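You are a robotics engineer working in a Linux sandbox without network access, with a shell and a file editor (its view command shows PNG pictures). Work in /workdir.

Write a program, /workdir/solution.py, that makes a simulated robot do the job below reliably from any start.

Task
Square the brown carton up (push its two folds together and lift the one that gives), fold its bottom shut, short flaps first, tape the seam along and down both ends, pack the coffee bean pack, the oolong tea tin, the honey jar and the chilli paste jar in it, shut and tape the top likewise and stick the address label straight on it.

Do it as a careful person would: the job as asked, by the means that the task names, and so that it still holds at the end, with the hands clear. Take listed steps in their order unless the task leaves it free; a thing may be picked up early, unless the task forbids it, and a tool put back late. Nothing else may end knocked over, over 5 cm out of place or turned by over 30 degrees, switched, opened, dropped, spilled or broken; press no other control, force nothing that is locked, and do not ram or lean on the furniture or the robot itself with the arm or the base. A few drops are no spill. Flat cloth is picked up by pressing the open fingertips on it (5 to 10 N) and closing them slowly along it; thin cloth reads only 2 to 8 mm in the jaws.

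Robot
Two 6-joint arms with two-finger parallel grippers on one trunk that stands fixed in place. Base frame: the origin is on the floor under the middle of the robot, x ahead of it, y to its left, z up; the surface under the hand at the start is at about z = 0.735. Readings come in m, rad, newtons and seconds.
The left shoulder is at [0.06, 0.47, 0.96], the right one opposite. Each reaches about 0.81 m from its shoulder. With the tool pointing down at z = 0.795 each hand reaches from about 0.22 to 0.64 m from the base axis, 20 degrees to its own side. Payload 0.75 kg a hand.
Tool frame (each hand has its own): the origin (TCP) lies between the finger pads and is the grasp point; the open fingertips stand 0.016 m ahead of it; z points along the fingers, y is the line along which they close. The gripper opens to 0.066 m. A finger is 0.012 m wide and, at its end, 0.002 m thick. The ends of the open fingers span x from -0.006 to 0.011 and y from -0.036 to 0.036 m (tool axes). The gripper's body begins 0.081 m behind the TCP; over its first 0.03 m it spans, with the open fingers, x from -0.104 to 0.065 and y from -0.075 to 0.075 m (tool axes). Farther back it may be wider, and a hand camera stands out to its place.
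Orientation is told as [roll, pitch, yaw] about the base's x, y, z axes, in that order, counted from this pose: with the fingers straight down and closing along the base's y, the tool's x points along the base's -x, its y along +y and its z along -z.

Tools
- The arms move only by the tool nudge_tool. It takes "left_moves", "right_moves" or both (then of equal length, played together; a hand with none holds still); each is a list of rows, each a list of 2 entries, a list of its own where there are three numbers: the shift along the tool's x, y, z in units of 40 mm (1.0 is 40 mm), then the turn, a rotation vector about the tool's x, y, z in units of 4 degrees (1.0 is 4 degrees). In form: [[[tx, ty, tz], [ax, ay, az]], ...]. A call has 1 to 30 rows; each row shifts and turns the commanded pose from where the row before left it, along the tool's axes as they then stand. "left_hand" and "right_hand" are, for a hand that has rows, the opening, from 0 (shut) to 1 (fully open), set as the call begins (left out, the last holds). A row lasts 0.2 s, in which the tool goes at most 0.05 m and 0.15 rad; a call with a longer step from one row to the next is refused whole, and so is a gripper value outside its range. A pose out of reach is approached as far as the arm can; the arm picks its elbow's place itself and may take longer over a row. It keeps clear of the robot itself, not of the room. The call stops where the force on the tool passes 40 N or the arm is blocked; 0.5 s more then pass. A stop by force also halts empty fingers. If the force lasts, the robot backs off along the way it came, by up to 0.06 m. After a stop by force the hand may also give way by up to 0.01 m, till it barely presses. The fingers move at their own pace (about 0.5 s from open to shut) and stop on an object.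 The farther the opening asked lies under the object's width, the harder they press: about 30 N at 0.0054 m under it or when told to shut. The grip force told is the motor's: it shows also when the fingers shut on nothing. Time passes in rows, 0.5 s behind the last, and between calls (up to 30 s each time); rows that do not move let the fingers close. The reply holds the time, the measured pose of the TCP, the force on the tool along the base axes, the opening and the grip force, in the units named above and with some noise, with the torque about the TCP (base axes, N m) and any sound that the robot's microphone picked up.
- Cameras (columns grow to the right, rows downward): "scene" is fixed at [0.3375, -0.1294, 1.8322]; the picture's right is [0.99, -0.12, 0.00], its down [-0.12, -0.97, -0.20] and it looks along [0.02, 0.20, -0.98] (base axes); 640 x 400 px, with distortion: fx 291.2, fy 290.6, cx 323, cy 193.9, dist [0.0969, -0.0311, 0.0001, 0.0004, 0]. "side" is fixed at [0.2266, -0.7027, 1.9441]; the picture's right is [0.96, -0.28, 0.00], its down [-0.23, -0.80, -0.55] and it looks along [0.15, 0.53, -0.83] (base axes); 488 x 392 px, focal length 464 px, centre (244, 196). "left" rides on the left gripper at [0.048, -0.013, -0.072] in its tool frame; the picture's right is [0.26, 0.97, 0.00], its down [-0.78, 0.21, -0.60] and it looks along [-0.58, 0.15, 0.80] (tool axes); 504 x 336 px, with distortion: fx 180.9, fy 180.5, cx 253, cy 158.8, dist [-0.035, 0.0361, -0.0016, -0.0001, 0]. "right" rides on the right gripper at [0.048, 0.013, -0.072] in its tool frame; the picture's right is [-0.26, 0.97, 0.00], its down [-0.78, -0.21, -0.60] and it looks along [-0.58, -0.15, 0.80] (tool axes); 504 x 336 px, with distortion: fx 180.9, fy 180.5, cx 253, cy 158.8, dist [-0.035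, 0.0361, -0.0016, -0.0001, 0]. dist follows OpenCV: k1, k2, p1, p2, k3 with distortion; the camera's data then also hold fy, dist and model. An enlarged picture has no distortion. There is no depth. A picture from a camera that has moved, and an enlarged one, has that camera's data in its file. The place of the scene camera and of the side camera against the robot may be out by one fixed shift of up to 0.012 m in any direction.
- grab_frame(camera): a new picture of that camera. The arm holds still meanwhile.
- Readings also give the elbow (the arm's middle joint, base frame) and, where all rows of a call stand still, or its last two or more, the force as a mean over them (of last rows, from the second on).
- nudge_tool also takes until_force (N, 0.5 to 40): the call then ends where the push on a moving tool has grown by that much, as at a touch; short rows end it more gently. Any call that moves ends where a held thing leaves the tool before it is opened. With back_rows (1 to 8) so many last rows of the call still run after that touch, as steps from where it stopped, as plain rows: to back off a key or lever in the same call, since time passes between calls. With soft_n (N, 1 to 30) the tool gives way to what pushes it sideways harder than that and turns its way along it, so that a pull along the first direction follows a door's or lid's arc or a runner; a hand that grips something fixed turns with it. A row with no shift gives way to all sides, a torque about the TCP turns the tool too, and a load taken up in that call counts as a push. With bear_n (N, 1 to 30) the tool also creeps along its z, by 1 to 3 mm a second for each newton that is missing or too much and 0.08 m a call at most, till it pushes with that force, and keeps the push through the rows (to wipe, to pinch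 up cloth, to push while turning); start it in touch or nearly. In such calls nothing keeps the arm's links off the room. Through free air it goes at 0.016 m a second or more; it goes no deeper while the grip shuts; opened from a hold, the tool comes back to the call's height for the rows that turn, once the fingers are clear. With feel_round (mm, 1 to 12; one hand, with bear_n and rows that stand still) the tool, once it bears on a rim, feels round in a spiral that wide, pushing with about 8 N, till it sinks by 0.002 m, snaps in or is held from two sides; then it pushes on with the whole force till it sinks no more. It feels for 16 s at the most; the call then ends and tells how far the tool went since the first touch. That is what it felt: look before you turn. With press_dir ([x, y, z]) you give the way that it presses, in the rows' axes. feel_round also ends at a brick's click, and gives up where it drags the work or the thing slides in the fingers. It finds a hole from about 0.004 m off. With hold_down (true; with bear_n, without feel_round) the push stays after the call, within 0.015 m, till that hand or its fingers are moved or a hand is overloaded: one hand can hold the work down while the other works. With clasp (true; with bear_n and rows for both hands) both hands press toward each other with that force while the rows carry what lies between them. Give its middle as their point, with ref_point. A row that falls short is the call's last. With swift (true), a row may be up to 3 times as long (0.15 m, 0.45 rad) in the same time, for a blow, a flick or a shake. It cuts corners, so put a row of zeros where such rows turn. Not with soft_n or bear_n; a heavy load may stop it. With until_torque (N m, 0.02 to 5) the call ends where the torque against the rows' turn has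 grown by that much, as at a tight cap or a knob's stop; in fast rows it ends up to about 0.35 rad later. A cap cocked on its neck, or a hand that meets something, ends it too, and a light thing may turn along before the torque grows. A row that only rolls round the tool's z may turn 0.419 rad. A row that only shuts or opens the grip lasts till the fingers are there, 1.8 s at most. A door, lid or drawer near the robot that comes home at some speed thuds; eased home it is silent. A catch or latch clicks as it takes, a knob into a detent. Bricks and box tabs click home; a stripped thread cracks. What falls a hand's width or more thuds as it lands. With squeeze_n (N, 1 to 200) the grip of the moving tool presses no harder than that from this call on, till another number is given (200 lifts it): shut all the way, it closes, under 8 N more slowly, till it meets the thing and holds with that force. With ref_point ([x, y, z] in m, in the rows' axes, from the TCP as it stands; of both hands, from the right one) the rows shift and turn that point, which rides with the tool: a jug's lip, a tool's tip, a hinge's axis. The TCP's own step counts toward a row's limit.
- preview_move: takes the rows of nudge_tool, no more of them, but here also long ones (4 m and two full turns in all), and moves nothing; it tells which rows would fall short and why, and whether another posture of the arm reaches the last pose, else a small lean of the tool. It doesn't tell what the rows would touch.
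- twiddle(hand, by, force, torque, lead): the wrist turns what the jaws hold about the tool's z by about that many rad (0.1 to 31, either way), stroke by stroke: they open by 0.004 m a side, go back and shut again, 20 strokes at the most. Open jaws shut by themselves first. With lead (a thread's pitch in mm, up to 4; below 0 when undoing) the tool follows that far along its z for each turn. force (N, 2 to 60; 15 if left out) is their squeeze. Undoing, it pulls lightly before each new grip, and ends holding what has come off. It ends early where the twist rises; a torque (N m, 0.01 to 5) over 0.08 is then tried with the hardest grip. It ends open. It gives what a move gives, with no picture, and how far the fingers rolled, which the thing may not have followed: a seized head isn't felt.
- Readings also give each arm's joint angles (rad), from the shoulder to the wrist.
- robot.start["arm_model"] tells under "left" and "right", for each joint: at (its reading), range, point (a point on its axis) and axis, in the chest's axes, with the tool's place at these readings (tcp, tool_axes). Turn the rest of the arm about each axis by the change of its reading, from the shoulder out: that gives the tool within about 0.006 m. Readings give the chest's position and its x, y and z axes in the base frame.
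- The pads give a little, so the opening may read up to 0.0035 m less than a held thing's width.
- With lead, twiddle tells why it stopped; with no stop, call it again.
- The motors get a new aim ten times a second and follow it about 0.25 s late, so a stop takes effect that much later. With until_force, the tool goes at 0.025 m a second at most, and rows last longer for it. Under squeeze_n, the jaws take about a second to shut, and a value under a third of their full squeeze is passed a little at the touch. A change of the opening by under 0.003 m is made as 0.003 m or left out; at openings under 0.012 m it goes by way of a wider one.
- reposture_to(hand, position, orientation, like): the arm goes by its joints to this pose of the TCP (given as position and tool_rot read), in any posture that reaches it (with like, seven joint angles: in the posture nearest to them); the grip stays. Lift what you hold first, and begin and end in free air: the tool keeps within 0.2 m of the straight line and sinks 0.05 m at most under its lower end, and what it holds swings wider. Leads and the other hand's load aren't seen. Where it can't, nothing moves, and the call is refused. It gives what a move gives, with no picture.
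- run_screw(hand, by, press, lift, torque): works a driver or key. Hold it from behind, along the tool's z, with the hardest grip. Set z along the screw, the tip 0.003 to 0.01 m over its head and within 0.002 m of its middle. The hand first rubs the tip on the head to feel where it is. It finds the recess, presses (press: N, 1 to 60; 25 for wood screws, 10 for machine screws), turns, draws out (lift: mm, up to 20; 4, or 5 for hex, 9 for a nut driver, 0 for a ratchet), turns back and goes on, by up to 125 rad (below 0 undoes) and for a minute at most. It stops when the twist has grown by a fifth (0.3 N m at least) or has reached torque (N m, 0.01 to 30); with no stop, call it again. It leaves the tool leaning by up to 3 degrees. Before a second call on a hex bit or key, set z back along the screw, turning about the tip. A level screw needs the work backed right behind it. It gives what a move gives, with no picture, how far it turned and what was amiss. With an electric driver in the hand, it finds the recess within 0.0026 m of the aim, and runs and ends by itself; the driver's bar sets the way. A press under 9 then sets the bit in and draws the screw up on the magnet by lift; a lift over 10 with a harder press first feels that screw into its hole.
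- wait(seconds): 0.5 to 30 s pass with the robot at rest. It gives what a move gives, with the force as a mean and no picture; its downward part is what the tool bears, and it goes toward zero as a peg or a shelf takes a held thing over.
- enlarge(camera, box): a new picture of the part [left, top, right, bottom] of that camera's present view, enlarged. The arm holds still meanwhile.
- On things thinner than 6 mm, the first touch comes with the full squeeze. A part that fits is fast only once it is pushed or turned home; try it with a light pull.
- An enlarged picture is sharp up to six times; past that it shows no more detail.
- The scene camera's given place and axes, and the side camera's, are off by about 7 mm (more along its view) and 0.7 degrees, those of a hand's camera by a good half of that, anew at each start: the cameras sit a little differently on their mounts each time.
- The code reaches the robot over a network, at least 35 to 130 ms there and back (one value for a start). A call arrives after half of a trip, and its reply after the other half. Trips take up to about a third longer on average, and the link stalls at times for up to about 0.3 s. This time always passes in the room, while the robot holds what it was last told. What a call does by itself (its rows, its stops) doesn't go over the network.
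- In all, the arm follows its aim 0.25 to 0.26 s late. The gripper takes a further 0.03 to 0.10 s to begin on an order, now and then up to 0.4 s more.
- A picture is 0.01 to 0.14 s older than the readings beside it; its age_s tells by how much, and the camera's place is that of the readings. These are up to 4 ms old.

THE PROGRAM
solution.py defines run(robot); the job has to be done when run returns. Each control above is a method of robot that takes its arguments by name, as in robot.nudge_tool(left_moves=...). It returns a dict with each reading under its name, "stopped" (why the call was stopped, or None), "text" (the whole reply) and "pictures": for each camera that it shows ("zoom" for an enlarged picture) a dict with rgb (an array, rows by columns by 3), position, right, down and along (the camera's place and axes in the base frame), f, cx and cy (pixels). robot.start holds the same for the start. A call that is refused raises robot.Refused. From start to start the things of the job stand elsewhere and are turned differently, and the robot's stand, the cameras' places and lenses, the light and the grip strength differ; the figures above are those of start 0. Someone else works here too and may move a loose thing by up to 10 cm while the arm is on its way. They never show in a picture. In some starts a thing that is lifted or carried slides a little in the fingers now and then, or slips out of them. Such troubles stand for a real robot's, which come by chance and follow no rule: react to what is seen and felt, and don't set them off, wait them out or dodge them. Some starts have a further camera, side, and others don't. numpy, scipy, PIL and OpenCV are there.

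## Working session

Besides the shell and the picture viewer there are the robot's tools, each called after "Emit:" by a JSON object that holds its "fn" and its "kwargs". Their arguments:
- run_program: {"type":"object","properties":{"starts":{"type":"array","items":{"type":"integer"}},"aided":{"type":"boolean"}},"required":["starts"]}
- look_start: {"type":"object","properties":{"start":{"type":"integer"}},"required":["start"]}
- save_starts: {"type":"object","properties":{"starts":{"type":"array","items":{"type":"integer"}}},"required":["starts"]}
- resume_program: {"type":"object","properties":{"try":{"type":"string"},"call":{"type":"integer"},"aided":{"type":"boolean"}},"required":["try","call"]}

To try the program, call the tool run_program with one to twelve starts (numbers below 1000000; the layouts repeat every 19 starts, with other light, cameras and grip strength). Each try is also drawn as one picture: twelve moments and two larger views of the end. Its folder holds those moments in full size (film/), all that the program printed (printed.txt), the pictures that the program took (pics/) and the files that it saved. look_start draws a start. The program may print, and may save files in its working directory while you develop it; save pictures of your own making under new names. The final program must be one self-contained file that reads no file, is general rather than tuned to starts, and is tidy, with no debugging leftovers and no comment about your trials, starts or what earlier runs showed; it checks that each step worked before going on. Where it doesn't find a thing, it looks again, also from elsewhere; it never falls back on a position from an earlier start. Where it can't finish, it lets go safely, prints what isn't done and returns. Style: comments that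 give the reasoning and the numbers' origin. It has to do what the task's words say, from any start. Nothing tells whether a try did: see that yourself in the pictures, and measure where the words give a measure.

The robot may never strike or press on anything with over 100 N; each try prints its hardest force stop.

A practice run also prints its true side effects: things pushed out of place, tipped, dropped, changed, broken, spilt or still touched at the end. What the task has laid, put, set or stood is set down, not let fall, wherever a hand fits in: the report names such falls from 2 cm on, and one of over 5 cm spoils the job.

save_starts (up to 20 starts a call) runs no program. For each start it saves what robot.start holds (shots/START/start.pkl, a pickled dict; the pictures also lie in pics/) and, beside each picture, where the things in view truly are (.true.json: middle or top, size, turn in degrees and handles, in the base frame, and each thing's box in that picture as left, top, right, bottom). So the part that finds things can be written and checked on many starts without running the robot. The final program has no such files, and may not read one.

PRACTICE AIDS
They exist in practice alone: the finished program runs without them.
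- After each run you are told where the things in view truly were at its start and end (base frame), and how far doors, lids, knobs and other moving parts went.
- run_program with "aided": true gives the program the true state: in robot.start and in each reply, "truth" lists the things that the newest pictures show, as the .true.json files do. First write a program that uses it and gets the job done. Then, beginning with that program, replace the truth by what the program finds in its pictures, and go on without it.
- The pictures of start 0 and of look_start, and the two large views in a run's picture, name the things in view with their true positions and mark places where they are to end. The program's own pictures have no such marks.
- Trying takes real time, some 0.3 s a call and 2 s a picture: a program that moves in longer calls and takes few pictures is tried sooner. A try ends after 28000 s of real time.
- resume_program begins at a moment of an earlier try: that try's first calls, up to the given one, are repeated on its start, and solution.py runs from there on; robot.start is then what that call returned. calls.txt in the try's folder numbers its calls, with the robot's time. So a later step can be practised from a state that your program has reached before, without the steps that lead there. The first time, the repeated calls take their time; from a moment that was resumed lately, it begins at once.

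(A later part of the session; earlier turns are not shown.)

```bash
cd /workdir && cat src/d_steps.py | sed -n 481,940p
```

```text
    # -------------------------------------------------------------- taping

    def hold(self):
        def routes_of(top, option):
            on = tip_at(top, aimed(-90, *option), vec(0, 0.072, CARD))
            return {"left": [shifted(on, Z * 0.075), shifted(on, -Z * 0.018)]}

        _, _, routes = self.begin("carton", [(dip, roll) for dip in (55, 48) for roll in (1, -1)], routes_of, "hold the flaps", MAX_OPENING)
        self.play(routes, 1, step=0.008)
        self.eyes.expect(upper=(90,) * 4)
        self.busy = ("left",)

    @staticmethod
    def gun_on_its_nose(gun, at, angle):
        """The upright tool's pose where it holds the gun at the point `at`, lifted by that angle about its nose."""
        nose = vec(ROLLER[0] + ROLLER_RADIUS, 0, -GUN_HALF)
        return compose(gun, (nose + rot_y(angle) @ (vec(*at[:2], GUN_GRASP[0][2]) - nose), GUN_GRASP[1]))

    def take_gun(self):
        rig = self.rig

        def routes_of(gun, _):
            arc = [self.gun_on_its_nose(gun, GUN_GRASP[0], angle * DEG) for angle in (0, 12, 24)]
            return {"right": [shifted(arc[0], Z * 0.07), *arc, shifted(arc[-1], Z * 0.075)]}

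        gun, _, routes = self.begin("gun", [0], routes_of, "take the tape gun", 0.04)
        if self.gun_home is None or self.gun_put_back and apart(gun, self.gun_home)[0] > 0.025:
            self.gun_home = gun
        self.play(routes, 1, 2, step=0.012)
        rig.settle("right")
        self.gun_put_back = False
        rig.take(["right"], 0.022, 10)
        self.play(routes, 2, 4, step=0.01)
        rig.grip({"right": 0}, squeeze_n=200)
        self.play(routes, 4, step=0.012)
        self.feel_gun()
        rig.room.remove("gun")

    def feel_gun(self):
        self.rig.check_hold(0.022)
        self.grasp = self.eyes.gun_in_hand()
        self.rig.arms["right"].load = balls_at(invert(self.grasp), GUN_BALLS)

    def return_gun(self):
        rig = self.rig
        down = partial(self.gun_on_its_nose, self.gun_home)

        def droop():
            return np.arctan2(self.grasp[1][0, 2], -self.grasp[1][2, 2])

        rig.enter([0], lambda _: {"right": [shifted(down(self.grasp[0], droop()), Z * 0.045)] * 2}, "put the tape gun back")
        rig.settle("right", rounds=3)
        self.feel_gun()
        rig.move({"right": [down(self.grasp[0], droop() * t) for t in (1, 0.75, 0.5, 0.25, 0.05)]}, step=0.01)
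        rig.move({"right": shifted(down(self.grasp[0], 0), -Z * 0.002)}, step=0.004)
        rig.release(0.04)
        rig.arms["right"].load, self.grasp, self.gun_put_back = NO_BALLS, None, True
        self.eyes.enter("gun", self.gun_home)
        rig.move({"right": shifted(rig.goal("right"), Z * 0.1)})

    def strip(self):
        rig, top = self.rig, self.look("carton")
        wall, pressed = -(LONG + CARD / 2 + ROLLER_RADIUS), ROLLER_RADIUS - 0.018

        def gun(s, z, lean):
            u = -Z * np.cos(lean * DEG) - Y * np.sin(lean * DEG)
            return compose(top, compose(posed(np.c_[u, np.cross(u, X), -X], ROLLER, vec(0, s, z + CARD)), self.grasp))

        def up_the_wall(lean):
            stops = (-0.025, -0.035), (-0.01, -0.035), (0.014, -0.035), (0.014, 0.003), (-0.007, 0)
            return [gun(wall + push, z, lean) for push, z in stops]

        def along_the_top(lean):
            stops = (-0.104, 0.035, 0), (-0.104, 0.022, 0), (-0.104, pressed, 0), (0.018, pressed, -5), (0, 0.04, -5), (-0.1, 0.1, -5)
            return [gun(s, z, lean + more) for s, z, more in stops]

        def choose(leans, route_of, roll):
            found = [(*rig.merit("right", route_of(lean), ("carton", "table", "left"), roll=roll), lean) for lean in leans]
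            merit, track, lean = max(found, key=lambda one: min(one[0], 0.6))
            P('   CHOICE tape', round(merit, 2), f'({lean})')  # DEV
            if merit < -0.4:
                raise Trouble("there is no room or reach to run the tape gun")
            return lean, track[0]

        def stroke(route, speed):
            """Presses the roller on and rolls it; returns whether tape was heard to run off."""
            rig.move({"right": route[1]}, step=0.012)
            rig.settle("right", rounds=3)
            rig.heard = ""
            rig.move({"right": route[2]}, step=0.005)
            rig.move({"right": route[3]}, step=speed)
            P('   RIPS', rig.heard.count("rip"), np.round(rig.miss("right") * 1000))  # DEV
            self.eyes.note("rolled")  # DEV
            rig.move({"right": route[4:]}, step=0.011)
            return "rip" in rig.heard

        for _ in range(2):
            lean, start = choose((-56, -50, -62, -68), up_the_wall, 0)
            rig.travel("right", start)
            before = self.grasp
            self.feel_gun()
            if apart(before, self.grasp)[1] < 4 * DEG:
                break
        stroke(up_the_wall(lean), 0.005)
        self.feel_gun()
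        lean, start = choose((-5, 5, -15), along_the_top, rig.joints("right")[3])
        rig.swing("right", start, place(invert(self.grasp), ROLLER))
        self.feel_gun()
        stroke(along_the_top(lean), 0.006)
        self.feel_gun()
        rig.move({"left": shifted(rig.goal("left"), Z * 0.09 + Y * 0.03)}, step=0.015)
        self.busy = ()

    # ------------------------------------------------------ moving the carton

    def push(self, plan, opening=0):
        """Two fingertips on the walls slide and turn the carton. plan(top) gives the touches, each (wall's normal,
        place along it), the angle and the shift."""
        def routes_of(_, option):
            dip, rolls = option
            top, half = self.eyes.carton.lid()
            touches, angle, shift = plan(top)
            touches = sorted(touches, key=lambda t: -(rot_z(angle / 2) @ top[1] @ (t[0] * half + t[1]))[1])

            def tips(t, gap, up):
                axes = rot_z(angle * t) @ top[1]
                swivel = heading(axes[:, 0]) / DEG if opening else 0
                return {hand: posed(aimed(swivel - 90 * side, dip, roll), POINT, top[0] + shift * t + Z * up + axes @ (
                            along + out * (half + gap + 0.005 + 0.007 * abs((axes @ out)[0]))))
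                        for (hand, side), roll, (out, along) in zip(SIDE.items(), rolls, touches)}

            stops = [(0, 0.012, 0.04), (0, 0.012, -0.018)] + [(t, 0, -0.018) for t in np.linspace(0, 1, 9)]
            return by_hand([tips(*stop) for stop in stops + [(1, 0.012, -0.018), (1, 0.015, 0.04)]])

        top, _, routes = self.begin("carton", [(dip, rolls) for dip in (55, 45, 36, 28) for rolls in ROLLS], routes_of, "move the carton", opening)
        self.play(routes, 1, 3, step=0.015)
        self.play(routes, 3, step=0.012)
        lid = self.eyes.carton.lid()[0]
        _, angle, shift = plan(lid)
        self.eyes.expect(top=(lid[0] + shift + rot_z(angle) @ (top[0] - lid[0]), rot_z(angle) @ top[1]))

    def turn(self, out, yaw, to):
        """Turns the carton to the heading `yaw`, by pushing on two walls like a spanner."""
        def plan(top):
            angle = wrap(yaw - heading(top[1][:, 0]))
            along = np.cross(Z, out) * np.sign(angle) * (0.06 if out[0] else 0.045)
            return [(out, along), (-out, -along)], angle, (to[0] - top[0]) * (X + Y)

        self.push(plan)

    def turn_round(self):
        """Turns the carton by half a turn, in two strokes. Its frame is then turned back, as it looks the same."""
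        to = self.work_place(True)
        if abs(heading(self.look("carton")[1][:, 0])) < 70 * DEG:
            self.turn(X, 100 * DEG, to)
        elif abs(heading(self.eyes.carton.top[1][:, 0])) < 150 * DEG:
            self.turn(Y, np.pi, to)
        if abs(heading(self.look("carton")[1][:, 0])) > 150 * DEG:
            at, axes = self.eyes.carton.top
            self.eyes.carton = self.eyes.carton._replace(top=(at, axes @ rot_z(np.pi)))
            self.turns += 1

    def shove(self, taping=False):
        to = self.work_place(taping)

        def off(top):
            return (to[0] - top[0]) * (X + Y), -heading(top[1][:, 0])

        for _ in range(4):
            shift, askew = off(self.look("carton"))
            out = -np.sign(shift[0]) * X
            if abs(askew) > 25 * DEG:
                self.turn(Y, 0, to)
            elif abs(shift[1]) > 0.015 or abs(askew) > 6 * DEG:
                self.push(lambda top: ([(Y, 0 * X), (-Y, 0 * X)], off(top)[1], off(top)[0] * Y), MAX_OPENING)
            elif abs(shift[0]) > 0.015:
                self.push(lambda top: ([(out, Y * 0.08), (out, -Y * 0.08)], off(top)[1], off(top)[0] * X))
            else:
                return

    def lay_down(self):
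        """Takes the carton, which stands on its top flaps, by its end walls and lays it down, those flaps to the robot."""
        rig, at = self.rig, vec(0.47, self.work_place()[0][1], 0)
        pivot = vec(-0.058, 0, -0.026)
        edge = vec(WIDE + CARD / 2, 0, -2 * HALF_HIGH - FLAP)

        def routes_of(top, roll):
            start, end = place(top, edge) * vec(1, 1, 0), vec(at[0] - HALF_HIGH - FLAP, at[1], 0)

            def hands(angle, gap, up):
                t = min(angle / 55, 1)
                axes = rot_z(heading(top[1][:, 0]) * (1 - t))
                middle = start + (end - start) * t + Z * (TABLE + up) + axes @ rot_y(angle * DEG) @ (pivot - edge)
                return {hand: tip_at((middle, axes), axes_zx(-Y * side - Z * np.tan(6 * DEG), rot_y((angle + roll) * DEG) @ X),
                                     Y * side * (LONG + CARD / 2 + 0.001 + gap)) for hand, side in SIDE.items()}

            stops = [(0, 0.025, 0.03), (0, 0.008, 0), (0, -0.009, 0)] + [(a, -0.009, 0.006) for a in (5, 15, 25, 35, 45, 55)]
            stops += [(a, -0.009, 0.002) for a in (65, 75, 85)] + [(90, -0.009, -0.002), (90, 0.012, 0), (90, 0.02, 0.08)]
            return by_hand([hands(*stop) for stop in stops])

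        _, _, routes = self.begin("carton", (0, 30, 45, -30), routes_of, "lay the carton down", 0)
        self.play(routes, 1, 2, step=0.015)
        rig.settle(*HANDS, rounds=2)
        self.play(routes, 2, 3, step=0.005)
        self.play(routes, 3, 9, step=0.008, turn=0.06)
        self.eyes.note("55")  # DEV
        self.play(routes, 9, 13, step=0.008, turn=0.06)
        self.play(routes, 13)
        self.eyes.expect(**lying_at((vec(at[0], at[1] + LONG, TABLE), np.eye(3)), 0), upper=(0,) * 4, lower=(90,) * 4)

    @staticmethod
    def pinches(top, lean, across, rolls, back=0.0, angle=0, twist=0):
        """Both hands at the short flaps; the fingers lean toward -x of the carton and the flaps are turned by angle."""
        z = -Z * np.cos(lean * DEG) - X * np.sin(lean * DEG)
        return {hand: compose(compose(top, (Y * side * LONG, rot_z(twist * DEG))), shifted(
                    with_flap(Y * side, angle, (vec(across, side * LONG, 0.046) - z * back, axes_zy(z, roll * Y))), -Y * side * LONG))
                for (hand, side), roll in zip(SIDE.items(), rolls)}

    def stand_up(self, height):
        """Pinches the short flaps of the lying carton and stands it up, those flaps on top at `height`."""
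        rig = self.rig

        def upright(top, x):
            return vec(x, top[0][1], height), rot_z(heading(top[1][:, 1]) - np.pi / 2)

        def routes_of(top, option):
            lean, x, spread = option
            end = upright(top, x)

            def carried(t):
                at, axes = between(top, end, t)
                low = (WIDE + CARD / 2) * np.cos(t * np.pi / 2) + (height - TABLE) * np.sin(t * np.pi / 2)
                return vec(*at[:2], TABLE + low + 0.018), axes

            stops = [(top, 0.06, 0), (top, 0, 0)] + [(carried(t), 0, spread * t) for t in np.linspace(0, 1, 9)]
            return by_hand([self.pinches(box, lean, 0.022, ROLLS[0], *stop) for box, *stop in stops + [(shifted(end, -Z * 0.001), 0, spread)]]
                           + [self.pinches(end, 0, 0, ROLLS[0], back, spread * 0.7) for back in (0.02, 0.055)])

        places = [x for x in (0.38, 0.36, 0.34, 0.32, 0.3, 0.4) if x > self.eyes.corner[0] + 0.03]
        options = [(lean, x, spread) for spread in (0, -12, -24) for x in places for lean in (27, 20, 35, 14)]
        top, option, routes = self.begin("carton", options, routes_of, "stand the carton up", 0.035)
        self.play(routes, 1, 2, step=0.012)
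        rig.settle(*HANDS)
        rig.take(HANDS, CARD)
        self.eyes.others = [self.eyes.carton._replace(top=upright(top, option[1]))]
        self.eyes.note("pinched")  # DEV
        self.play(routes, 2, 11, step=0.015, turn=0.07)
        self.eyes.note("air")  # DEV
        self.play(routes, 11, 12, step=0.004)
        rig.release(0.025)
        self.play(routes, 12, step=0.015)
        self.eyes.expect(top=upright(top, option[1]), upper=(0, 0, option[2] * 0.46, option[2] * 0.46))

    def carry(self, splay=0):
        """Carries the open carton by its short flaps to the work place, and bends them outward if asked."""
        rig, to = self.rig, self.work_place()
        twist = 0 if splay else 2.5 if self.twist is None else np.clip(self.twist + self.seen().skew, -5, 10)

        def routes_of(top, option):
            lean, rolls = option
            stops = [(top, 0.055), (top, 0), (shifted(top, Z * 0.012), 0), (shifted(to, Z * 0.012), 0, 0, twist), (to, 0, 0, twist)]
            stops += [(to, 0, splay * t, twist) for t in (0.25, 0.5, 0.75, 1, 0.75, 0.55)] + [(to, 0.06, splay * 0.55)]
            return by_hand([self.pinches(box, lean, 0, rolls, *stop) for box, *stop in stops])

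        _, _, routes = self.begin("carton", [(lean, rolls) for lean in (-20, -30, -10, -40) for rolls in ROLLS[:2]], routes_of, "carry the carton", 0.03)
        self.play(routes, 1, 2, step=0.012)
        rig.settle(*HANDS, rounds=2)
        rig.take(HANDS, CARD)
        self.play(routes, 2, 4, step=0.012)
        self.play(routes, 4, 11, step=0.006, turn=0.07)
        rig.release(0.025)
        self.play(routes, 11, step=0.015)
        self.eyes.expect(top=to, skew=0, upper=(0, 0, splay * 0.46, splay * 0.46))
        self.twist = twist

    # ------------------------------------------------------ goods and label

    def pack(self, name):
        self.park("right")
        rig, top = self.rig, self.look("carton")
        width, length, height, slot = GOODS[name]
        floor = TABLE + 0.008 - top[0][2]
        grasp = vec(0, 0, height - 0.017)
        slide = 0.0 if slot > 0.05 else 0.011

        def routes_of(item, option):
            tilt, roll, yaw = option

            def tool(frame, at, least=-90):
                axes = axes_zx(rot_x(-max(tilt, least) * DEG) @ -Z, roll * Y)
                return compose(frame, posed(axes, vec(0, 0, TIP - 0.004), at + grasp))

            here = item[0], item[1] @ rot_z(yaw * DEG)
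            over = min(slot + 0.08, 0.05)
            way = [tool(here, Z * up) for up in (0.05, 0, 0.095)]
            way += [tool((0.6 * here[0] * (X + Y) + 0.4 * top[0] * (X + Y) + Z * top[0][2], between(here, top, 0.5)[1]), Z * 0.085)]
            way += [tool(top, vec(0, over + 0.07, 0.085), 15), tool(top, vec(0, over, 0.08), 20), tool(top, vec(0, slot + slide, -0.01), 0)]
            way += [tool(top, vec(0, t, floor + up)) for t, up in (
                (slot + slide, 0.045), (slot + slide, 0.004), (slot, 0.003), (slot, -0.001), (slot, 0.03))]
            return {"left": way + [tool(top, vec(0, over, 0.03), 15)]}

        yaws = range(0, 360, 30) if width == length else (0, 180)
        options = [(tilt, roll, yaw) for tilt in (10, 20, 0, 30, -12) for roll in (1, -1) for yaw in yaws]
        _, _, routes = self.begin(name, options, routes_of, "pack the " + name, width + 0.012, ("right",))
        self.play(routes, 1, 2, step=0.012)
        rig.settle("left", rounds=2)
        rig.take(["left"], width, 15)
        self.play(routes, 2, 3, step=0.015)
        self.play(routes, 3, 7, step=0.018)
        rig.settle("left", rounds=3)
        rig.check_hold(width)
        self.play(routes, 7, 10, step=0.008)
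        rig.settle("left", rounds=1)
        self.play(routes, 10, 11, step=0.002)
        self.eyes.note("down")  # DEV
        rig.release(width + 0.008)
        self.eyes.enter(name, compose(top, (vec(0, slot, floor), np.eye(3))))
        self.packed.append(name)
        self.play(routes, 11, step=0.012)

    def stick_label(self):
        rig, arm = self.rig, self.rig.arms["right"]
        middle = vec(-0.034, 0, CARD)

        def pinch(frame, at, dip, roll, head=0):
            return tip_at(frame, axes_zy(rot_z(head * DEG) @ rot_y(dip * DEG) @ X, roll * Z), at)

        def taking(label, option):
            ahead = rot_z(option[2] * DEG) @ X
            return {"right": [pinch(label, vec(-0.044, 0, z) - ahead * back, *option) for back, z in ((0.03, 0.0065), (0, 0.0005), (0, 0.006), (0, 0.1))]}

        def laying(top, option):
            return {"right": [pinch(top, middle + vec(0, y, z), *option[:2], option[2] + 90) for y, z in ((-0.06, 0.13), (-0.07, 0.085), (-0.044, 0.019))]}

        options = [(dip, roll, head) for head in (0, -20, 20, -35, 35) for dip in (42, 35) for roll in (1, -1)]
        options = [option for option in options if rig.merit("right", laying(self.eyes.carton.top, option)["right"], ("carton", *HANDS))[0] > 0.45]
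        _, option, routes = self.begin("label", options, taking, "take the label", 0.025)
        self.play(routes, 1, 2, step=0.008)
        rig.settle("right", rounds=3)
        self.play(routes, 2, 3, step=0.002, opening={"right": 0})
        rig.grip({"right": 0})
        self.play(routes, 3, step=0.006)
        self.eyes.note("label up")  # DEV
        if not DRY: self.eyes.record('held', 'label', self.eyes.close_up('right'))  # DEV
        rig.room.things["feeder"] = rig.room.things.pop("label")
        tool = rig.goal("right")
        arm.load = balls_at(invert(tool), np.array([[*place(tool, POINT) + vec(0.6, 0, -0.8) * r, 0.035] for r in (0.03, 0.06, 0.085)]))

        top, _, routes = self.begin("carton", [option], laying, "lay the label on", None, ("table",))
        self.play(routes, 1, step=0.006)
        arm.load = NO_BALLS
        rig.settle("right", rounds=2)
        self.eyes.note("label laid")  # DEV

        def tip(side, x, y, z, roll):
            return tip_at(top, aimed(-90 * side, 60, roll), middle + vec(x, y * side, z))

        def dabs(roll):
            return {"left": [tip(1, 0, 0.045, 0.03, roll)] + [tip(1, 0, y, z, roll) for y in (0.045, 0.022, 0) for z in (0.008, -0.008, 0.008)]}

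        _, routes = rig.enter((1, -1), dabs, "press the label", ("carton", "right", *GOODS), 0)
        rig.settle("left", rounds=2)
        self.play(routes, 1, -1, step=0.006)
        rig.grip({"right": 0.012})
        rig.move({"right": drawn_back(rig.goal("right"), 0.02)}, step=0.004)
        rig.move({"right": drawn_back(rig.goal("right"), 0.05)}, step=0.01)
        rig.move({"left": shifted(rig.goal("left"), Z * 0.04)}, step=0.01)
        self.eyes.note("label free")  # DEV

        def strokes(rolls):
            stops = [(0, 0.012, 0.03)] + [(x, y, z) for x in (0, -0.027, 0.027) for y, z in ((0.007, 0.008), (0.007, -0.008), (0.052, -0.008), (0.052, 0.008))]
            return {hand: [tip(side, *stop, roll) for stop in stops + [(0.027, 0.06, 0.06)]] for (hand, side), roll in zip(SIDE.items(), rolls)}

        _, routes = rig.enter(ROLLS, strokes, "smooth the label", ("carton", *GOODS), 0)
        rig.settle(*HANDS, rounds=2)
        self.play(routes, 1, step=0.008)

    # ----------------------------------------------------------- the whole job

    def let_go(self):
        """After a mishap: puts back what is still held, and takes the hands out of the way."""
        rig = self.rig
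        self.busy = ()
        holds = any(rig.width(hand) > 0.001 for hand in (rig.trail[0] if rig.trail else ()))
        if holds and self.grasp:
            rig.withdraw("left")
            self.return_gun()
        elif rig.trail:
            if holds:
                rig.retrace()
            rig.release(min(max(map(rig.width, rig.trail[0])) + 0.018, MAX_OPENING))
        rig.arms["right"].load, self.grasp = NO_BALLS, None
        if "gun" not in rig.room.things:
            self.eyes.enter("gun", self.gun_home)
        self.park(*HANDS)
        self.look("carton", wide=True)

    def attempt(self, what, action, done, tries=3):
        """Does a step till its check holds."""
        for _ in range(tries):
            try:
                if done():
                    return
                action()
            except Trouble as trouble:
                print(f"trying to {what}: {trouble}")
                P('   !! MISHAP', what, trouble); self.eyes.note("mishap")  # DEV
                self.let_go()
        if not done():
            raise Trouble(f"could not {what}")

    def tape(self):
        self.shove(True)
        self.hold()
        self.take_gun()
        self.strip()
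        self.strips += 1
        self.return_gun()
        self.eyes.note("taped")  # DEV

    def bring_up(self, height):
        if self.eyes.carton.skew > 20:
            self.square()
        self.line_up()
        self.stand_up(height)

    def in_place(self):
        top = self.seen().top
        return norm(top[0] - self.work_place()[0]) < 0.025 and abs(heading(top[1][:, 0])) < 7 * DEG

    def steps(self):
        seen = self.seen

        def shutting(end, start):
            return [(f"short{end}", partial(self.fold_short, start), lambda: min(seen().upper[2:]) > 28),
                    (f"long{end}", self.fold_long, lambda: min(seen().upper[:2]) > 28),
                    (f"tape{end}a", self.tape, lambda: self.strips > 2 * end - 2),
                    (f"turn{end}", self.turn_round, lambda: self.turns == end, 5),
                    (f"tape{end}b", self.tape, lambda: self.strips == 2 * end)]

        return [("square", self.square, lambda: seen().skew < 8, 6),
                ("up1", partial(self.bring_up, BOTTOM_UP), lambda: not seen().lies()),
                ("carry1", self.carry, lambda: self.twist is not None and self.in_place() and abs(seen().skew) < 3),
                *shutting(1, -25),
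                ("lay", self.lay_down, lambda: seen().lies()),
                ("up2", partial(self.bring_up, UPRIGHT), lambda: not seen().lies()),
                ("carry2", partial(self.carry, -70), lambda: self.in_place() and max(seen().upper[2:]) < -20),
                ("splay", partial(self.bend_long, 0, -70, -26), lambda: max(seen().upper[:2]) < -15),
                *((name.split()[0], partial(self.pack, name), lambda name=name: name in self.packed) for name in GOODS),
                ("unsplay", self.unsplay, lambda: min(seen().upper[:2]) > -12),
                *shutting(2, -50),
                ("back", self.shove, self.in_place),
                ("label", self.stick_label, lambda: "feeder" in self.rig.room.things)]

    def unsplay(self):
        self.rig.room.remove(*GOODS)
        self.bend_long(-26, 9, -3)
```

```bash
cd /workdir && cat src/b_rig.py
```

```text
# -------------------------------------------------------------------- motion

# The soft joints come to rest short of their command: by their friction, against the way they last moved, and by
# their sag. Both are added to the command beforehand. The figures are command minus reading in free moves; at the
# shoulder they grow with the lever (m) on which the arm's weight hangs.
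FRICTION = vec(0.15, 0.5, 0.4, 0.1, 0.2, 0.1) * DEG
SAG = vec(0, 0, 0.2, 0, 0, 0) * DEG
FRICTION_PER_LEVER = vec(0, 1.4, 0, 0, 0, 0) * DEG
SAG_PER_LEVER = vec(0, 2.2, 0, 0, 0, 0) * DEG
STIFFNESS = vec(170, 140, 240, 52, 140, 13)     # N m/rad: the motors' torque over command minus reading
MAX_OPENING = 0.066
POINT = vec(0, 0, TIP)

# For planning, a hand is a set of balls [x, y, z, radius] in tool axes, after the task's figures and the hand cameras'
# pictures: one finger (counted from its pad), then the rail, the two camera housings, the motor and the wrist.
FINGER_BALLS = np.array([[0, 0.002, 0.012, 0.005], [0, 0.004, 0, 0.008], [0, 0.009, -0.02, 0.014],
                         [0, 0.014, -0.045, 0.02], [0, 0.016, -0.065, 0.022]])
HAND_BALLS = np.array([[0, y, -0.088, 0.026] for y in (-0.054, -0.018, 0.018, 0.054)] + [
    [0.05, 0, -0.08, 0.022], [-0.045, 0, -0.115, 0.025], [-0.082, 0, -0.125, 0.032],
    [0, 0, -0.125, 0.04], [0, 0, -0.165, 0.036], [0, 0, -0.2, 0.04]])
NO_BALLS = np.zeros((0, 4))


def hand_balls(opening):
    finger = FINGER_BALLS + vec(0, opening / 2, 0, 0)
    return np.r_[finger, finger * vec(1, -1, 1, 1), HAND_BALLS]


def balls_at(pose, balls):
    return np.c_[pose[0] + balls[:, :3] @ pose[1].T, balls[:, 3]]


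def ball_gap(a, b):
    return float((np.linalg.norm(a[:, None, :3] - b[None, :, :3], axis=2) - a[:, None, 3] - b[None, :, 3]).min())


class Room:
    """The things to keep clear of, by name. Each is a list of boxes: (pose, half sizes, radius of the upright edges)."""

    def __init__(self):
        self.things = {}
        self.put("table", BASE, (vec(0.6, 0, TABLE - 0.2), vec(0.8, 1.5, 0.2)))
        self.put("platform", BASE, (vec(-0.08, 0, 0.8), vec(0.25, 0.7, 0.08)))      # the plate that bears the arms
        self.put("mast", BASE, (vec(-0.2, 0, 1.2), vec(0.1, 0.2, 0.5)))

    def put(self, name, pose, *boxes):
        """Each box is (centre, half sizes) or (centre, half sizes, radius) in the frame of the pose."""
        self.things[name] = [((place(pose, centre), pose[1]), half, sum(radius)) for centre, half, *radius in boxes]

    def remove(self, *names):
        for name in names:
            self.things.pop(name, None)

    def gaps(self, balls, skip=()):
        """For balls of any array shape: the distance of each from the nearest thing."""
        out = np.inf
        for name, boxes in self.things.items():
            for (centre, axes), half, radius in boxes if name not in skip else ():
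                d = np.abs((balls[..., :3] - centre) @ axes) - half + vec(radius, radius, 0)
                beside = np.linalg.norm(np.maximum(d[..., :2], 0), axis=-1) + np.minimum(d[..., :2].max(-1), 0) - radius
                inside = np.minimum(np.maximum(beside, d[..., 2]), 0)
                out = np.minimum(out, np.hypot(np.maximum(beside, 0), np.maximum(d[..., 2], 0)) + inside)
        return out - balls[..., 3]

    def corners(self, *names):
        return [placed(pose, block(0, half)) for name in names for pose, half, _ in self.things.get(name, ())]


class Arm:
    """What is known of one arm. True joint angles are the readings plus `offset`."""

    def __init__(self, hand, reading):
        self.hand = hand
        self.offset = np.zeros(6)
        self.base = np.zeros(3)         # by how much the shoulder stands off its given place
        self.trim = np.zeros((6, 2))    # for each joint: the bias and the friction that it shows beyond the figures
        self.doubt = np.tile(np.diag([0.4 * DEG, 0.15 * DEG]) ** 2, (6, 1, 1))     # and their covariance
        self.load = NO_BALLS            # what the hand carries
        self.restart(reading)

    def restart(self, reading):
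        """At the start and after a stop the robot's commanded pose is the measured one."""
        self.goal = reading             # the joint readings that are aimed at
        self.command = forward(self.hand, reading)      # copy of the robot's commanded pose, from which its rows count
        self.way = np.zeros(6)          # -1..1 for each joint: the side of its friction that it leans on
        self.doubt[:, 0, 0] += (0.3 * DEG) ** 2

    def aim(self, q):
        """Makes q the goal and returns the pose to command for it."""
        self.way = np.clip(self.way + np.clip((q - self.goal) / (0.06 * DEG), -1, 1), -1, 1)
        self.doubt[:, 0, 0] += (0.07 * DEG) ** 2 * np.abs(q - self.goal).max() / DEG / 3
        self.goal = q
        elbow, wrist, (tcp, _) = links(self.hand, q)
        lever = (0.5 * elbow + 0.5 * wrist + 0.25 * tcp - 1.25 * SHOULDER[self.hand]) @ rot_z(SIGN[self.hand] * q[0])[:, 0]
        friction = FRICTION + FRICTION_PER_LEVER * lever + self.trim[:, 1]
        return forward(self.hand, q + friction * self.way - SAG - SAG_PER_LEVER * lever + self.trim[:, 0])

    def learn(self, reading, before):
        """A Kalman step on the trim, from the joints that were sliding in a free move or fell short of their goal."""
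        for j, miss in enumerate(np.clip(self.goal - reading, -1.5 * DEG, 1.5 * DEG)):
            way = self.way[j]
            if abs(way) == 1 and (miss * way > 0 or (reading[j] - before[j]) * way > 0.2 * DEG):
                seen = self.doubt[j] @ vec(1, way)
                gain = seen / (seen @ vec(1, way) + (0.12 * DEG) ** 2)
                self.trim[j] += gain * miss
                self.doubt[j] += np.diag([(0.08 * DEG) ** 2, 0]) - np.outer(gain, seen)

    def tool(self, q):
        """The true pose of the tool at the joint readings q."""
        return shifted(forward(self.hand, q + self.offset), self.base)

    def postures(self, pose):
        return [q - self.offset for q in postures(self.hand, shifted(pose, -self.base))]

    def solve(self, pose, near):
        """Joint readings for a true pose, in the posture nearest to `near`; None if there is none."""
        return min(self.postures(pose), key=lambda q: np.abs(q - near).sum(), default=None)

    def track(self, poses, start):
        """Joint readings along closely spaced poses; None where the arm cannot follow them without a jump."""
        out = []
        for pose in poses:
            q = self.solve(pose, start)
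            if q is None or slack(q) < 0.04 or np.abs(q - start).max() > 0.7:
                return None
            out.append(q)
            start = q
        return out

    @staticmethod
    def sweep(start, end):
        """Closely spaced joint readings from start to end, each joint turning its own way.

        Rows tell only the tool's pose, which does not fix the forearm's roll while the wrist is straight. So that roll
        waits there, the hand's roll standing in for it, and the straight wrist itself is stepped over in one row."""
        track = np.linspace(start, end, 400)
        share = np.cumsum(np.clip(np.abs(track[:, 4]) - 0.1, 0.001, 0.4))
        late = start[3] + (end[3] - start[3]) * (share - share[0]) / (share[-1] - share[0]) - track[:, 3]
        track += np.outer(late, vec(0, 0, 0, 1, 0, -1))
        kept = [start]
        for q in track[np.abs(track[:, 4]) > 0.045]:
            if np.abs(q - kept[-1]).max() > 0.085 or abs(q[4]) < 0.05 < abs(kept[-1][4]) or q[4] * kept[-1][4] < 0:
                kept.append(q)
        return np.array(kept[1:] + [end])

    def balls(self, q, opening):
        """Hand, load and forearm at the joint readings q."""
        elbow, wrist, tool = links(self.hand, q + self.offset)
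        forearm = [[*(wrist + (elbow - wrist) * t), 0.04] for t in (0.2, 0.4, 0.6, 0.8, 1.0)]
        return np.r_[balls_at(tool, np.r_[hand_balls(opening), self.load]), forearm] + [*self.base, 0]


class Rig:
    """Moves both arms in true coordinates and keeps the newest readings."""

    def __init__(self, robot):
        self.robot = robot
        self.room = Room()
        self.reading = robot.start
        self.arms = {hand: Arm(hand, self.joints(hand)) for hand in HANDS}
        self.before = {hand: self.joints(hand) for hand in HANDS}      # the joints before the last call
        self.trail = []                 # while something is held: the goals of the hands that hold it, since the grasp
        self.heard = ""                 # what the microphone has picked up

    def joints(self, hand):
        """The joint readings, made to agree with the TCP's position, which is read five times as finely."""
        q = np.delete(vec(*self.reading[hand + "_joint angles"]), 2)
        near = [p for p in postures(hand, (vec(*self.reading[hand + "_position"]), forward(hand, q)[1]))
                if np.abs(p - q).max() < 2 * DEG]
        return near[0] if near else q

    def pose(self, hand):
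        """Where the tool truly is."""
        return self.arms[hand].tool(self.joints(hand))

    def goal(self, hand):
        """Where the tool was last sent."""
        return self.arms[hand].tool(self.arms[hand].goal)

    def width(self, hand):
        return self.reading[hand + "_width"]

    def force(self, hand):
        return vec(*self.reading[hand + "_ft_force"])

    def send(self, commands, opening=None, **options):
        """Plays commanded poses as rows, 30 to a call. Returns False if the robot stopped or fell short."""
        commands = self.sample(commands, 0.048, 0.145, {hand: self.arms[hand].command for hand in commands})
        count = len(next(iter(commands.values())))
        for first in range(0, count, 30):
            call = dict(options)
            for hand, poses in commands.items():
                arm, rows = self.arms[hand], []
                for pose in poses[first:first + 30]:
                    shift, turn = compose(invert(arm.command), pose)
                    rows.append([(shift / 0.04).tolist(), (rotvec(turn) / (4 * DEG)).tolist()])
                    arm.command = pose
                call[hand + "_moves"] = rows
                if opening and hand in opening:
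                    call[hand + "_hand"] = float(np.clip(opening[hand] / MAX_OPENING, 0, 1))
            self.before.update({hand: self.joints(hand) for hand in commands})
            self.reading = self.robot.nudge_tool(**call)
            log_move(self, commands)  # DEV
            self.heard += " ".join(line for line in self.reading["text"].splitlines() if line.startswith("heard"))
            if self.reading["stopped"] or "out of reach" in self.reading["text"]:
                for hand in commands:
                    self.arms[hand].restart(self.joints(hand))
                if "left the tool" in str(self.reading["stopped"]):
                    raise Slip("a thing has slipped out of the fingers")
                return False
        return True

    def follow(self, tracks, opening=None, **options):
        """Plays tracks of joint readings."""
        if self.trail and set(self.trail[0]) <= set(tracks):
            self.trail += [dict(zip(self.trail[0], goals)) for goals in zip(*(tracks[hand] for hand in self.trail[0]))]
        return self.send({hand: [self.arms[hand].aim(q) for q in track] for hand, track in tracks.items()},
                         opening, **options)

    def sample(self, routes, step, turn, starts=None):
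        """Cuts routes (lists of poses, equally long for both hands) into steps that the hands take together."""
        out = {hand: [starts[hand] if starts else self.goal(hand)] for hand in routes}
        for i in range(len(next(iter(routes.values())))):
            legs = {hand: (out[hand][-1], route[i]) for hand, route in routes.items()}
            n = int(np.ceil(max(max(norm(b[0] - a[0]) / step, norm(rotvec(a[1].T @ b[1])) / turn, 0.5)
                                for a, b in legs.values())))
            for hand, (a, b) in legs.items():
                out[hand] += [between(a, b, (k + 1) / n) for k in range(n)]
        return {hand: poses[1:] for hand, poses in out.items()}

    def plan(self, hand, route, roll=None):
        """The track of joint readings along a route, or None. Of two wrist postures with slack, the nearer is taken.

        With `roll`, the track has to begin with the forearm's roll within a good quarter turn of that."""
        arm = self.arms[hand]
        poses = route[:1] + self.sample({hand: route[1:]}, 0.03, 0.15, {hand: route[0]})[hand]
        tracks = [arm.track(poses, q) for q in arm.postures(route[0]) if roll is None or abs(q[3] - roll) < 1.75]
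        return max((t for t in tracks if t), default=None,
                   key=lambda t: min(0.3, *map(slack, t)) - 0.02 * np.abs(t[0] - arm.goal).sum())

    def move(self, routes, step=0.025, turn=0.11, opening=None, **options):
        """Takes one or both tools in straight lines through the given poses; step and turn are per 0.2 s row."""
        routes = {hand: route if isinstance(route, list) else [route] for hand, route in routes.items()}
        tracks = {}
        for hand, poses in self.sample(routes, step, turn).items():
            tracks[hand] = self.arms[hand].track(poses, self.arms[hand].goal)
            if tracks[hand] is None:
                raise Trouble(f"the {hand} arm cannot reach along the way it needs")
        if not self.follow(tracks, opening, **options):
            raise Stop("a hand has met something")

    def swivel(self, shifts):
        """Makes small level shifts with the first joint alone: the tools slide sideways too, but keep their height."""
        tracks = {}
        for hand, shift in shifts.items():
            per_radian = SIGN[hand] * np.cross(Z, self.goal(hand)[0] - SHOULDER[hand]) @ unit(shift)
            tracks[hand] = [self.arms[hand].goal + np.eye(6)[0] * t * norm(shift) / per_radian for t in (0.25, 0.5, 0.75, 1)]
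        return self.follow(tracks)

    def pressing(self, hand, pose, force):
        """The pose to aim at so that the fingertips, which are held at `pose`, push with that force."""
        q = self.arms[hand].solve(pose, self.arms[hand].goal)
        if q is None:
            return pose
        tips = np.array([place(forward(hand, q + change), POINT) for change in np.eye(7, 6) * 1e-4])
        levers = (tips[:6] - tips[6]) / 1e-4
        return shifted(pose, levers @ force / STIFFNESS @ levers)

    def miss(self, hand, point=POINT):
        """From where that point of the tool was sent to where it is."""
        return place(self.pose(hand), point) - place(self.goal(hand), point)

    def settle(self, *hands, point=POINT, within=0.0015, rounds=4):
        """In free air: learns from what is left between goal and reading, and works it off at that point of the tool.

        A hand that still misses by 4 mm leans on something. What it has learnt is then dropped, and False returned."""
        trims = {hand: self.arms[hand].trim.copy() for hand in hands}
        for left in range(rounds, -1, -1):
            tracks = {}
            for hand in hands:
                arm, q = self.arms[hand], self.joints(hand)
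                arm.learn(q, self.before[hand])
                self.before[hand] = q
                if left and (np.abs(self.miss(hand, point)) > within).any():
                    miss = arm.goal - q
                    arm.way = np.where(np.abs(miss) > 0.07 * DEG, np.sign(miss), 0.5 * arm.way)
                    tracks[hand] = [arm.goal] * 2
            if not tracks or not self.follow(tracks):
                break
            hands = tuple(tracks)
        held = [hand for hand in trims if norm(self.miss(hand, point)) > 0.004]
        for hand in held:
            self.arms[hand].trim = trims[hand]
        return not held

    def grip(self, opening, rows=3, **options):
        """Sets the openings (m) while the arms stand still."""
        return self.send({hand: [self.arms[hand].command] * rows for hand in opening}, opening, **options)

    def take(self, hands, width, squeeze=200):
        """Shuts hands on a thing of that width. The pads give by 3.5 mm; shut on nothing, they read 0."""
        self.grip({hand: 0 for hand in hands}, 3 if squeeze == 200 else 6, squeeze_n=squeeze)
        self.trail = [{hand: self.arms[hand].goal for hand in hands}]
        self.check_hold(width)

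    def check_hold(self, width):
        if not all(max(width - 0.006, 0.001) < self.width(hand) < width + 0.005 for hand in self.trail[0]):
            raise Slip("the fingers do not hold what they should")

    def release(self, opening):
        hands, self.trail = self.trail[0], []
        self.grip({hand: opening for hand in hands}, squeeze_n=200)

    def retrace(self):
        """Takes what is held back the way it came, to where it was picked up."""
        trail, hands = self.trail, self.trail[0]
        here = np.argmin([sum(np.abs(goals[hand] - self.arms[hand].goal).sum() for hand in hands) for goals in trail])
        self.follow({hand: [goals[hand] for goals in trail[here::-1]] for hand in hands})

    def swing(self, hand, q, point=None):
        """Goes evenly by the joints to the joint readings q: unlike a straight move, this can pass the straight wrist.

        With a `point` of the tool, the first three joints bend the way so that this point goes in a flat arc."""
        arm = self.arms[hand]
        for _ in range(3):
            track = list(arm.sweep(arm.goal, q))
            if point is not None:
                line = np.linspace(place(arm.tool(arm.goal), point), place(arm.tool(q), point), len(track) + 1)[1:]
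                for p, target, t in zip(track, line, np.linspace(0, np.pi, len(track) + 1)[1:]):
                    target = target + Z * 0.025 * np.sin(t)
                    p[:3] = least_squares(lambda x: place(arm.tool(np.r_[x, p[3:]]), point) - target, p[:3]).x
            if self.joints(hand)[4] * q[4] < 0:
                # Rows tell only the tool's pose, not which way the wrist is to bend. A short move by the joints does.
                before = [p for p in track if p[4] * q[4] < 0 and abs(p[4]) > 0.12]
                across, *track = [p for p in track if p[4] * q[4] > 0 and abs(p[4]) > 0.12] + [q, q]
                if before and not self.follow({hand: before}) and self.reading["stopped"]:
                    break
                self.reposture(hand, across)
            if self.follow({hand: track}) and np.abs(self.joints(hand) - q).max() < 0.3:
                return
            if self.reading["stopped"]:
                break
            arm.goal = self.joints(hand)
        raise Stop(f"the {hand} arm does not get into the posture it needs")

    def reposture(self, hand, q):
        arm = self.arms[hand]
        pose = arm.aim(q)
        try:
            self.reading = self.robot.reposture_to(
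                hand=hand, position=pose[0].tolist(), like=np.insert(q, 2, 0.0).tolist(),
                orientation=Rotation.from_matrix(pose[1] @ DOWN).as_euler("xyz").tolist())
        except self.robot.Refused:
            P("   !! REFUSED reposture", hand, q, self.joints(hand), sys.exc_info()[1])  # DEV
            return
        log_move(self, [hand], 'reposture' if np.abs(self.joints(hand) - q).max() > .15 else None)  # DEV
        arm.command = pose
        if self.reading["stopped"]:
            arm.restart(self.joints(hand))
            raise Stop(f"the {hand} arm has met something")

    # ------------------------------------------------------------ planning

    def gaps(self, hand, track, skip=(), opening=None):
        """For each posture of a track: how far the arm is from the room's things and, unless skipped, the other arm."""
        opening = self.width(hand) if opening is None else opening
        balls = np.array([self.arms[hand].balls(q, opening) for q in track])
        gaps = self.room.gaps(balls, skip).min(axis=1)
        other = other_hand(hand)
        if other not in skip:
            there = self.arms[other].balls(self.arms[other].goal, self.width(other))
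            gaps = np.minimum(gaps, [ball_gap(b, there) for b in balls])
        return gaps

    def arm_balls(self, hand, q=None):
        """Balls that cover a whole arm and its load in a picture."""
        arm = self.arms[hand]
        q = self.joints(hand) if q is None else q
        elbow, wrist, _ = links(hand, q + arm.offset)
        limbs = np.r_[np.linspace(wrist, elbow, 9), np.linspace(elbow, SHOULDER[hand], 9)]
        return np.r_[arm.balls(q, self.width(hand)), np.c_[limbs, [0.045] * 18]] + vec(0, 0, 0, 0.006)

    def withdraw(self, hand):
        """Draws a hand straight out from among the things, till it has 25 mm of room, by the way with the most room."""
        arm, pose = self.arms[hand], self.goal(hand)
        if self.gaps(hand, [arm.goal])[0] > 0.025:
            return
        back, out = -pose[1][:, 2], Y * SIDE[hand]
        best = -np.inf, None
        for way, rows in product((Z, back, Z + back, Z + out, Z + back + out, Z - X), (2, 4, 6, 8)):
            track = arm.track([shifted(pose, unit(way) * 0.016 * (row + 1)) for row in range(rows)], arm.goal)
            if track:
                lack = np.minimum(self.gaps(hand, track) - 0.03, 0)
                best = max(best, (lack.sum() + 8 * lack[-1] - 0.0005 * rows, track), key=lambda pair: pair[0])
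        if best[1]:
            self.follow({hand: best[1]})

    def merit(self, hand, route, skip=(), opening=None, roll=None):
        """(merit, track) of a route. 1 is 0.22 rad of slack and 12 mm of room or more; under 0 it does not work."""
        track = self.plan(hand, route, roll)
        if track is None:
            return -9.0, None
        return min(min(map(slack, track)) / 0.22, self.gaps(hand, track, skip, opening).min() / 0.012, 1.0), track

    def best(self, options, routes_of, skip=(), opening=None, enough=1.0):
        """(merit, choice) of the first option whose routes ({hand: poses}) are good enough, else of the best one.

        The choice is the option with its routes and tracks; None if even the best comes over 5 mm into a thing."""
        best = -0.4, None
        for option in options:
            routes, tracks, worst = routes_of(option), {}, 1.0
            for hand, route in routes.items():
                if worst > best[0]:
                    merit, tracks[hand] = self.merit(hand, route, tuple(skip) + tuple(routes), opening)
                    worst = min(worst, merit)
            if worst > best[0]:
                best = worst, (option, routes, tracks)
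            if worst >= enough:
                break
        return best

    def choose(self, options, routes_of, what, skip=(), opening=None):
        best = self.best(options, routes_of, skip, opening)
        log_choice(what, best)  # DEV
        if best[1] is None:
            raise Trouble(f"there is no room or reach to {what}")
        return best[1]

    def travel(self, hand, q, skip=()):
        """Takes a hand through free air to the joint readings q: straight if it can, else by the joints and round."""
        arm = self.arms[hand]
        start, end = self.goal(hand), arm.tool(q)
        ends = self.gaps(hand, [arm.goal, q], skip)

        def margin(track):
            # 30 mm of room are wanted, less near an end that has less itself.
            at = np.array([arm.tool(p)[0] for p in track])
            wanted = np.minimum(0.03, np.minimum(ends[0] + 0.3 * np.linalg.norm(at - start[0], axis=1),
                                                 ends[1] + 0.3 * np.linalg.norm(at - end[0], axis=1)))
            return (self.gaps(hand, track, skip) - wanted).min()

        line = arm.track(self.sample({hand: [end]}, 0.035, 0.12)[hand], arm.goal)
        if line and np.abs(line[-1] - q).max() < 0.01 and min(map(slack, line)) > min(0.2, slack(q), slack(arm.goal)) - 0.02 \
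                and margin(line) > -0.004:
            if self.follow({hand: line}):
                return
            if self.reading["stopped"]:
                raise Stop(f"the {hand} arm has met something")
        best = -0.02, None
        for stops in self.detours(hand, q):
            legs = zip([arm.goal] + stops, stops)
            value = margin([p for a, b in legs for p in arm.sweep(a, b)])
            if value > best[0]:
                best = value, stops
            if value > -0.004:
                break
        if best[1] is None:
            raise Trouble(f"the {hand} arm finds no free way")
        for stop in best[1]:
            self.swing(hand, stop)

    def detours(self, hand, q):
        """Lists of stops that end at q, the short ones first: none, then over the start, over the end and over both."""
        arm = self.arms[hand]

        def over(p):
            pose = arm.tool(p)
            home = unit((SHOULDER[hand] - pose[0]) * vec(1, 1, 0))
            found = [arm.solve(shifted(pose, Z * up + home * back), p)
                     for up, back in ((0.08, 0), (0.08, 0.08), (0.16, 0.05), (0.16, 0.15), (0.25, 0.15), (0.04, 0.2))]
            return [f for f in found if f is not None and slack(f) > 0.04]

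        first, last = over(arm.goal), over(q)
        ways = [[q]] + [[p, q] for p in first + last] + [[a, b, q] for a in first for b in last]
        return sorted(ways, key=lambda way: len(way) + np.abs(np.diff([arm.goal] + way, axis=0))[:, :3].sum())

    def enter(self, options, routes_of, what, skip=(), opening=None):
        """Chooses among routes and takes the hands to their first poses; returns the option and its routes."""
        option, routes, tracks = self.choose(options, routes_of, what, skip, opening)
        for hand in routes:
            self.withdraw(hand)
        if opening is not None and any(abs(self.width(hand) - opening) > 0.004 for hand in routes):
            self.grip({hand: opening for hand in routes}, rows=1)
        for hand, track in tracks.items():
            self.travel(hand, track[0])
        return option, routes
```

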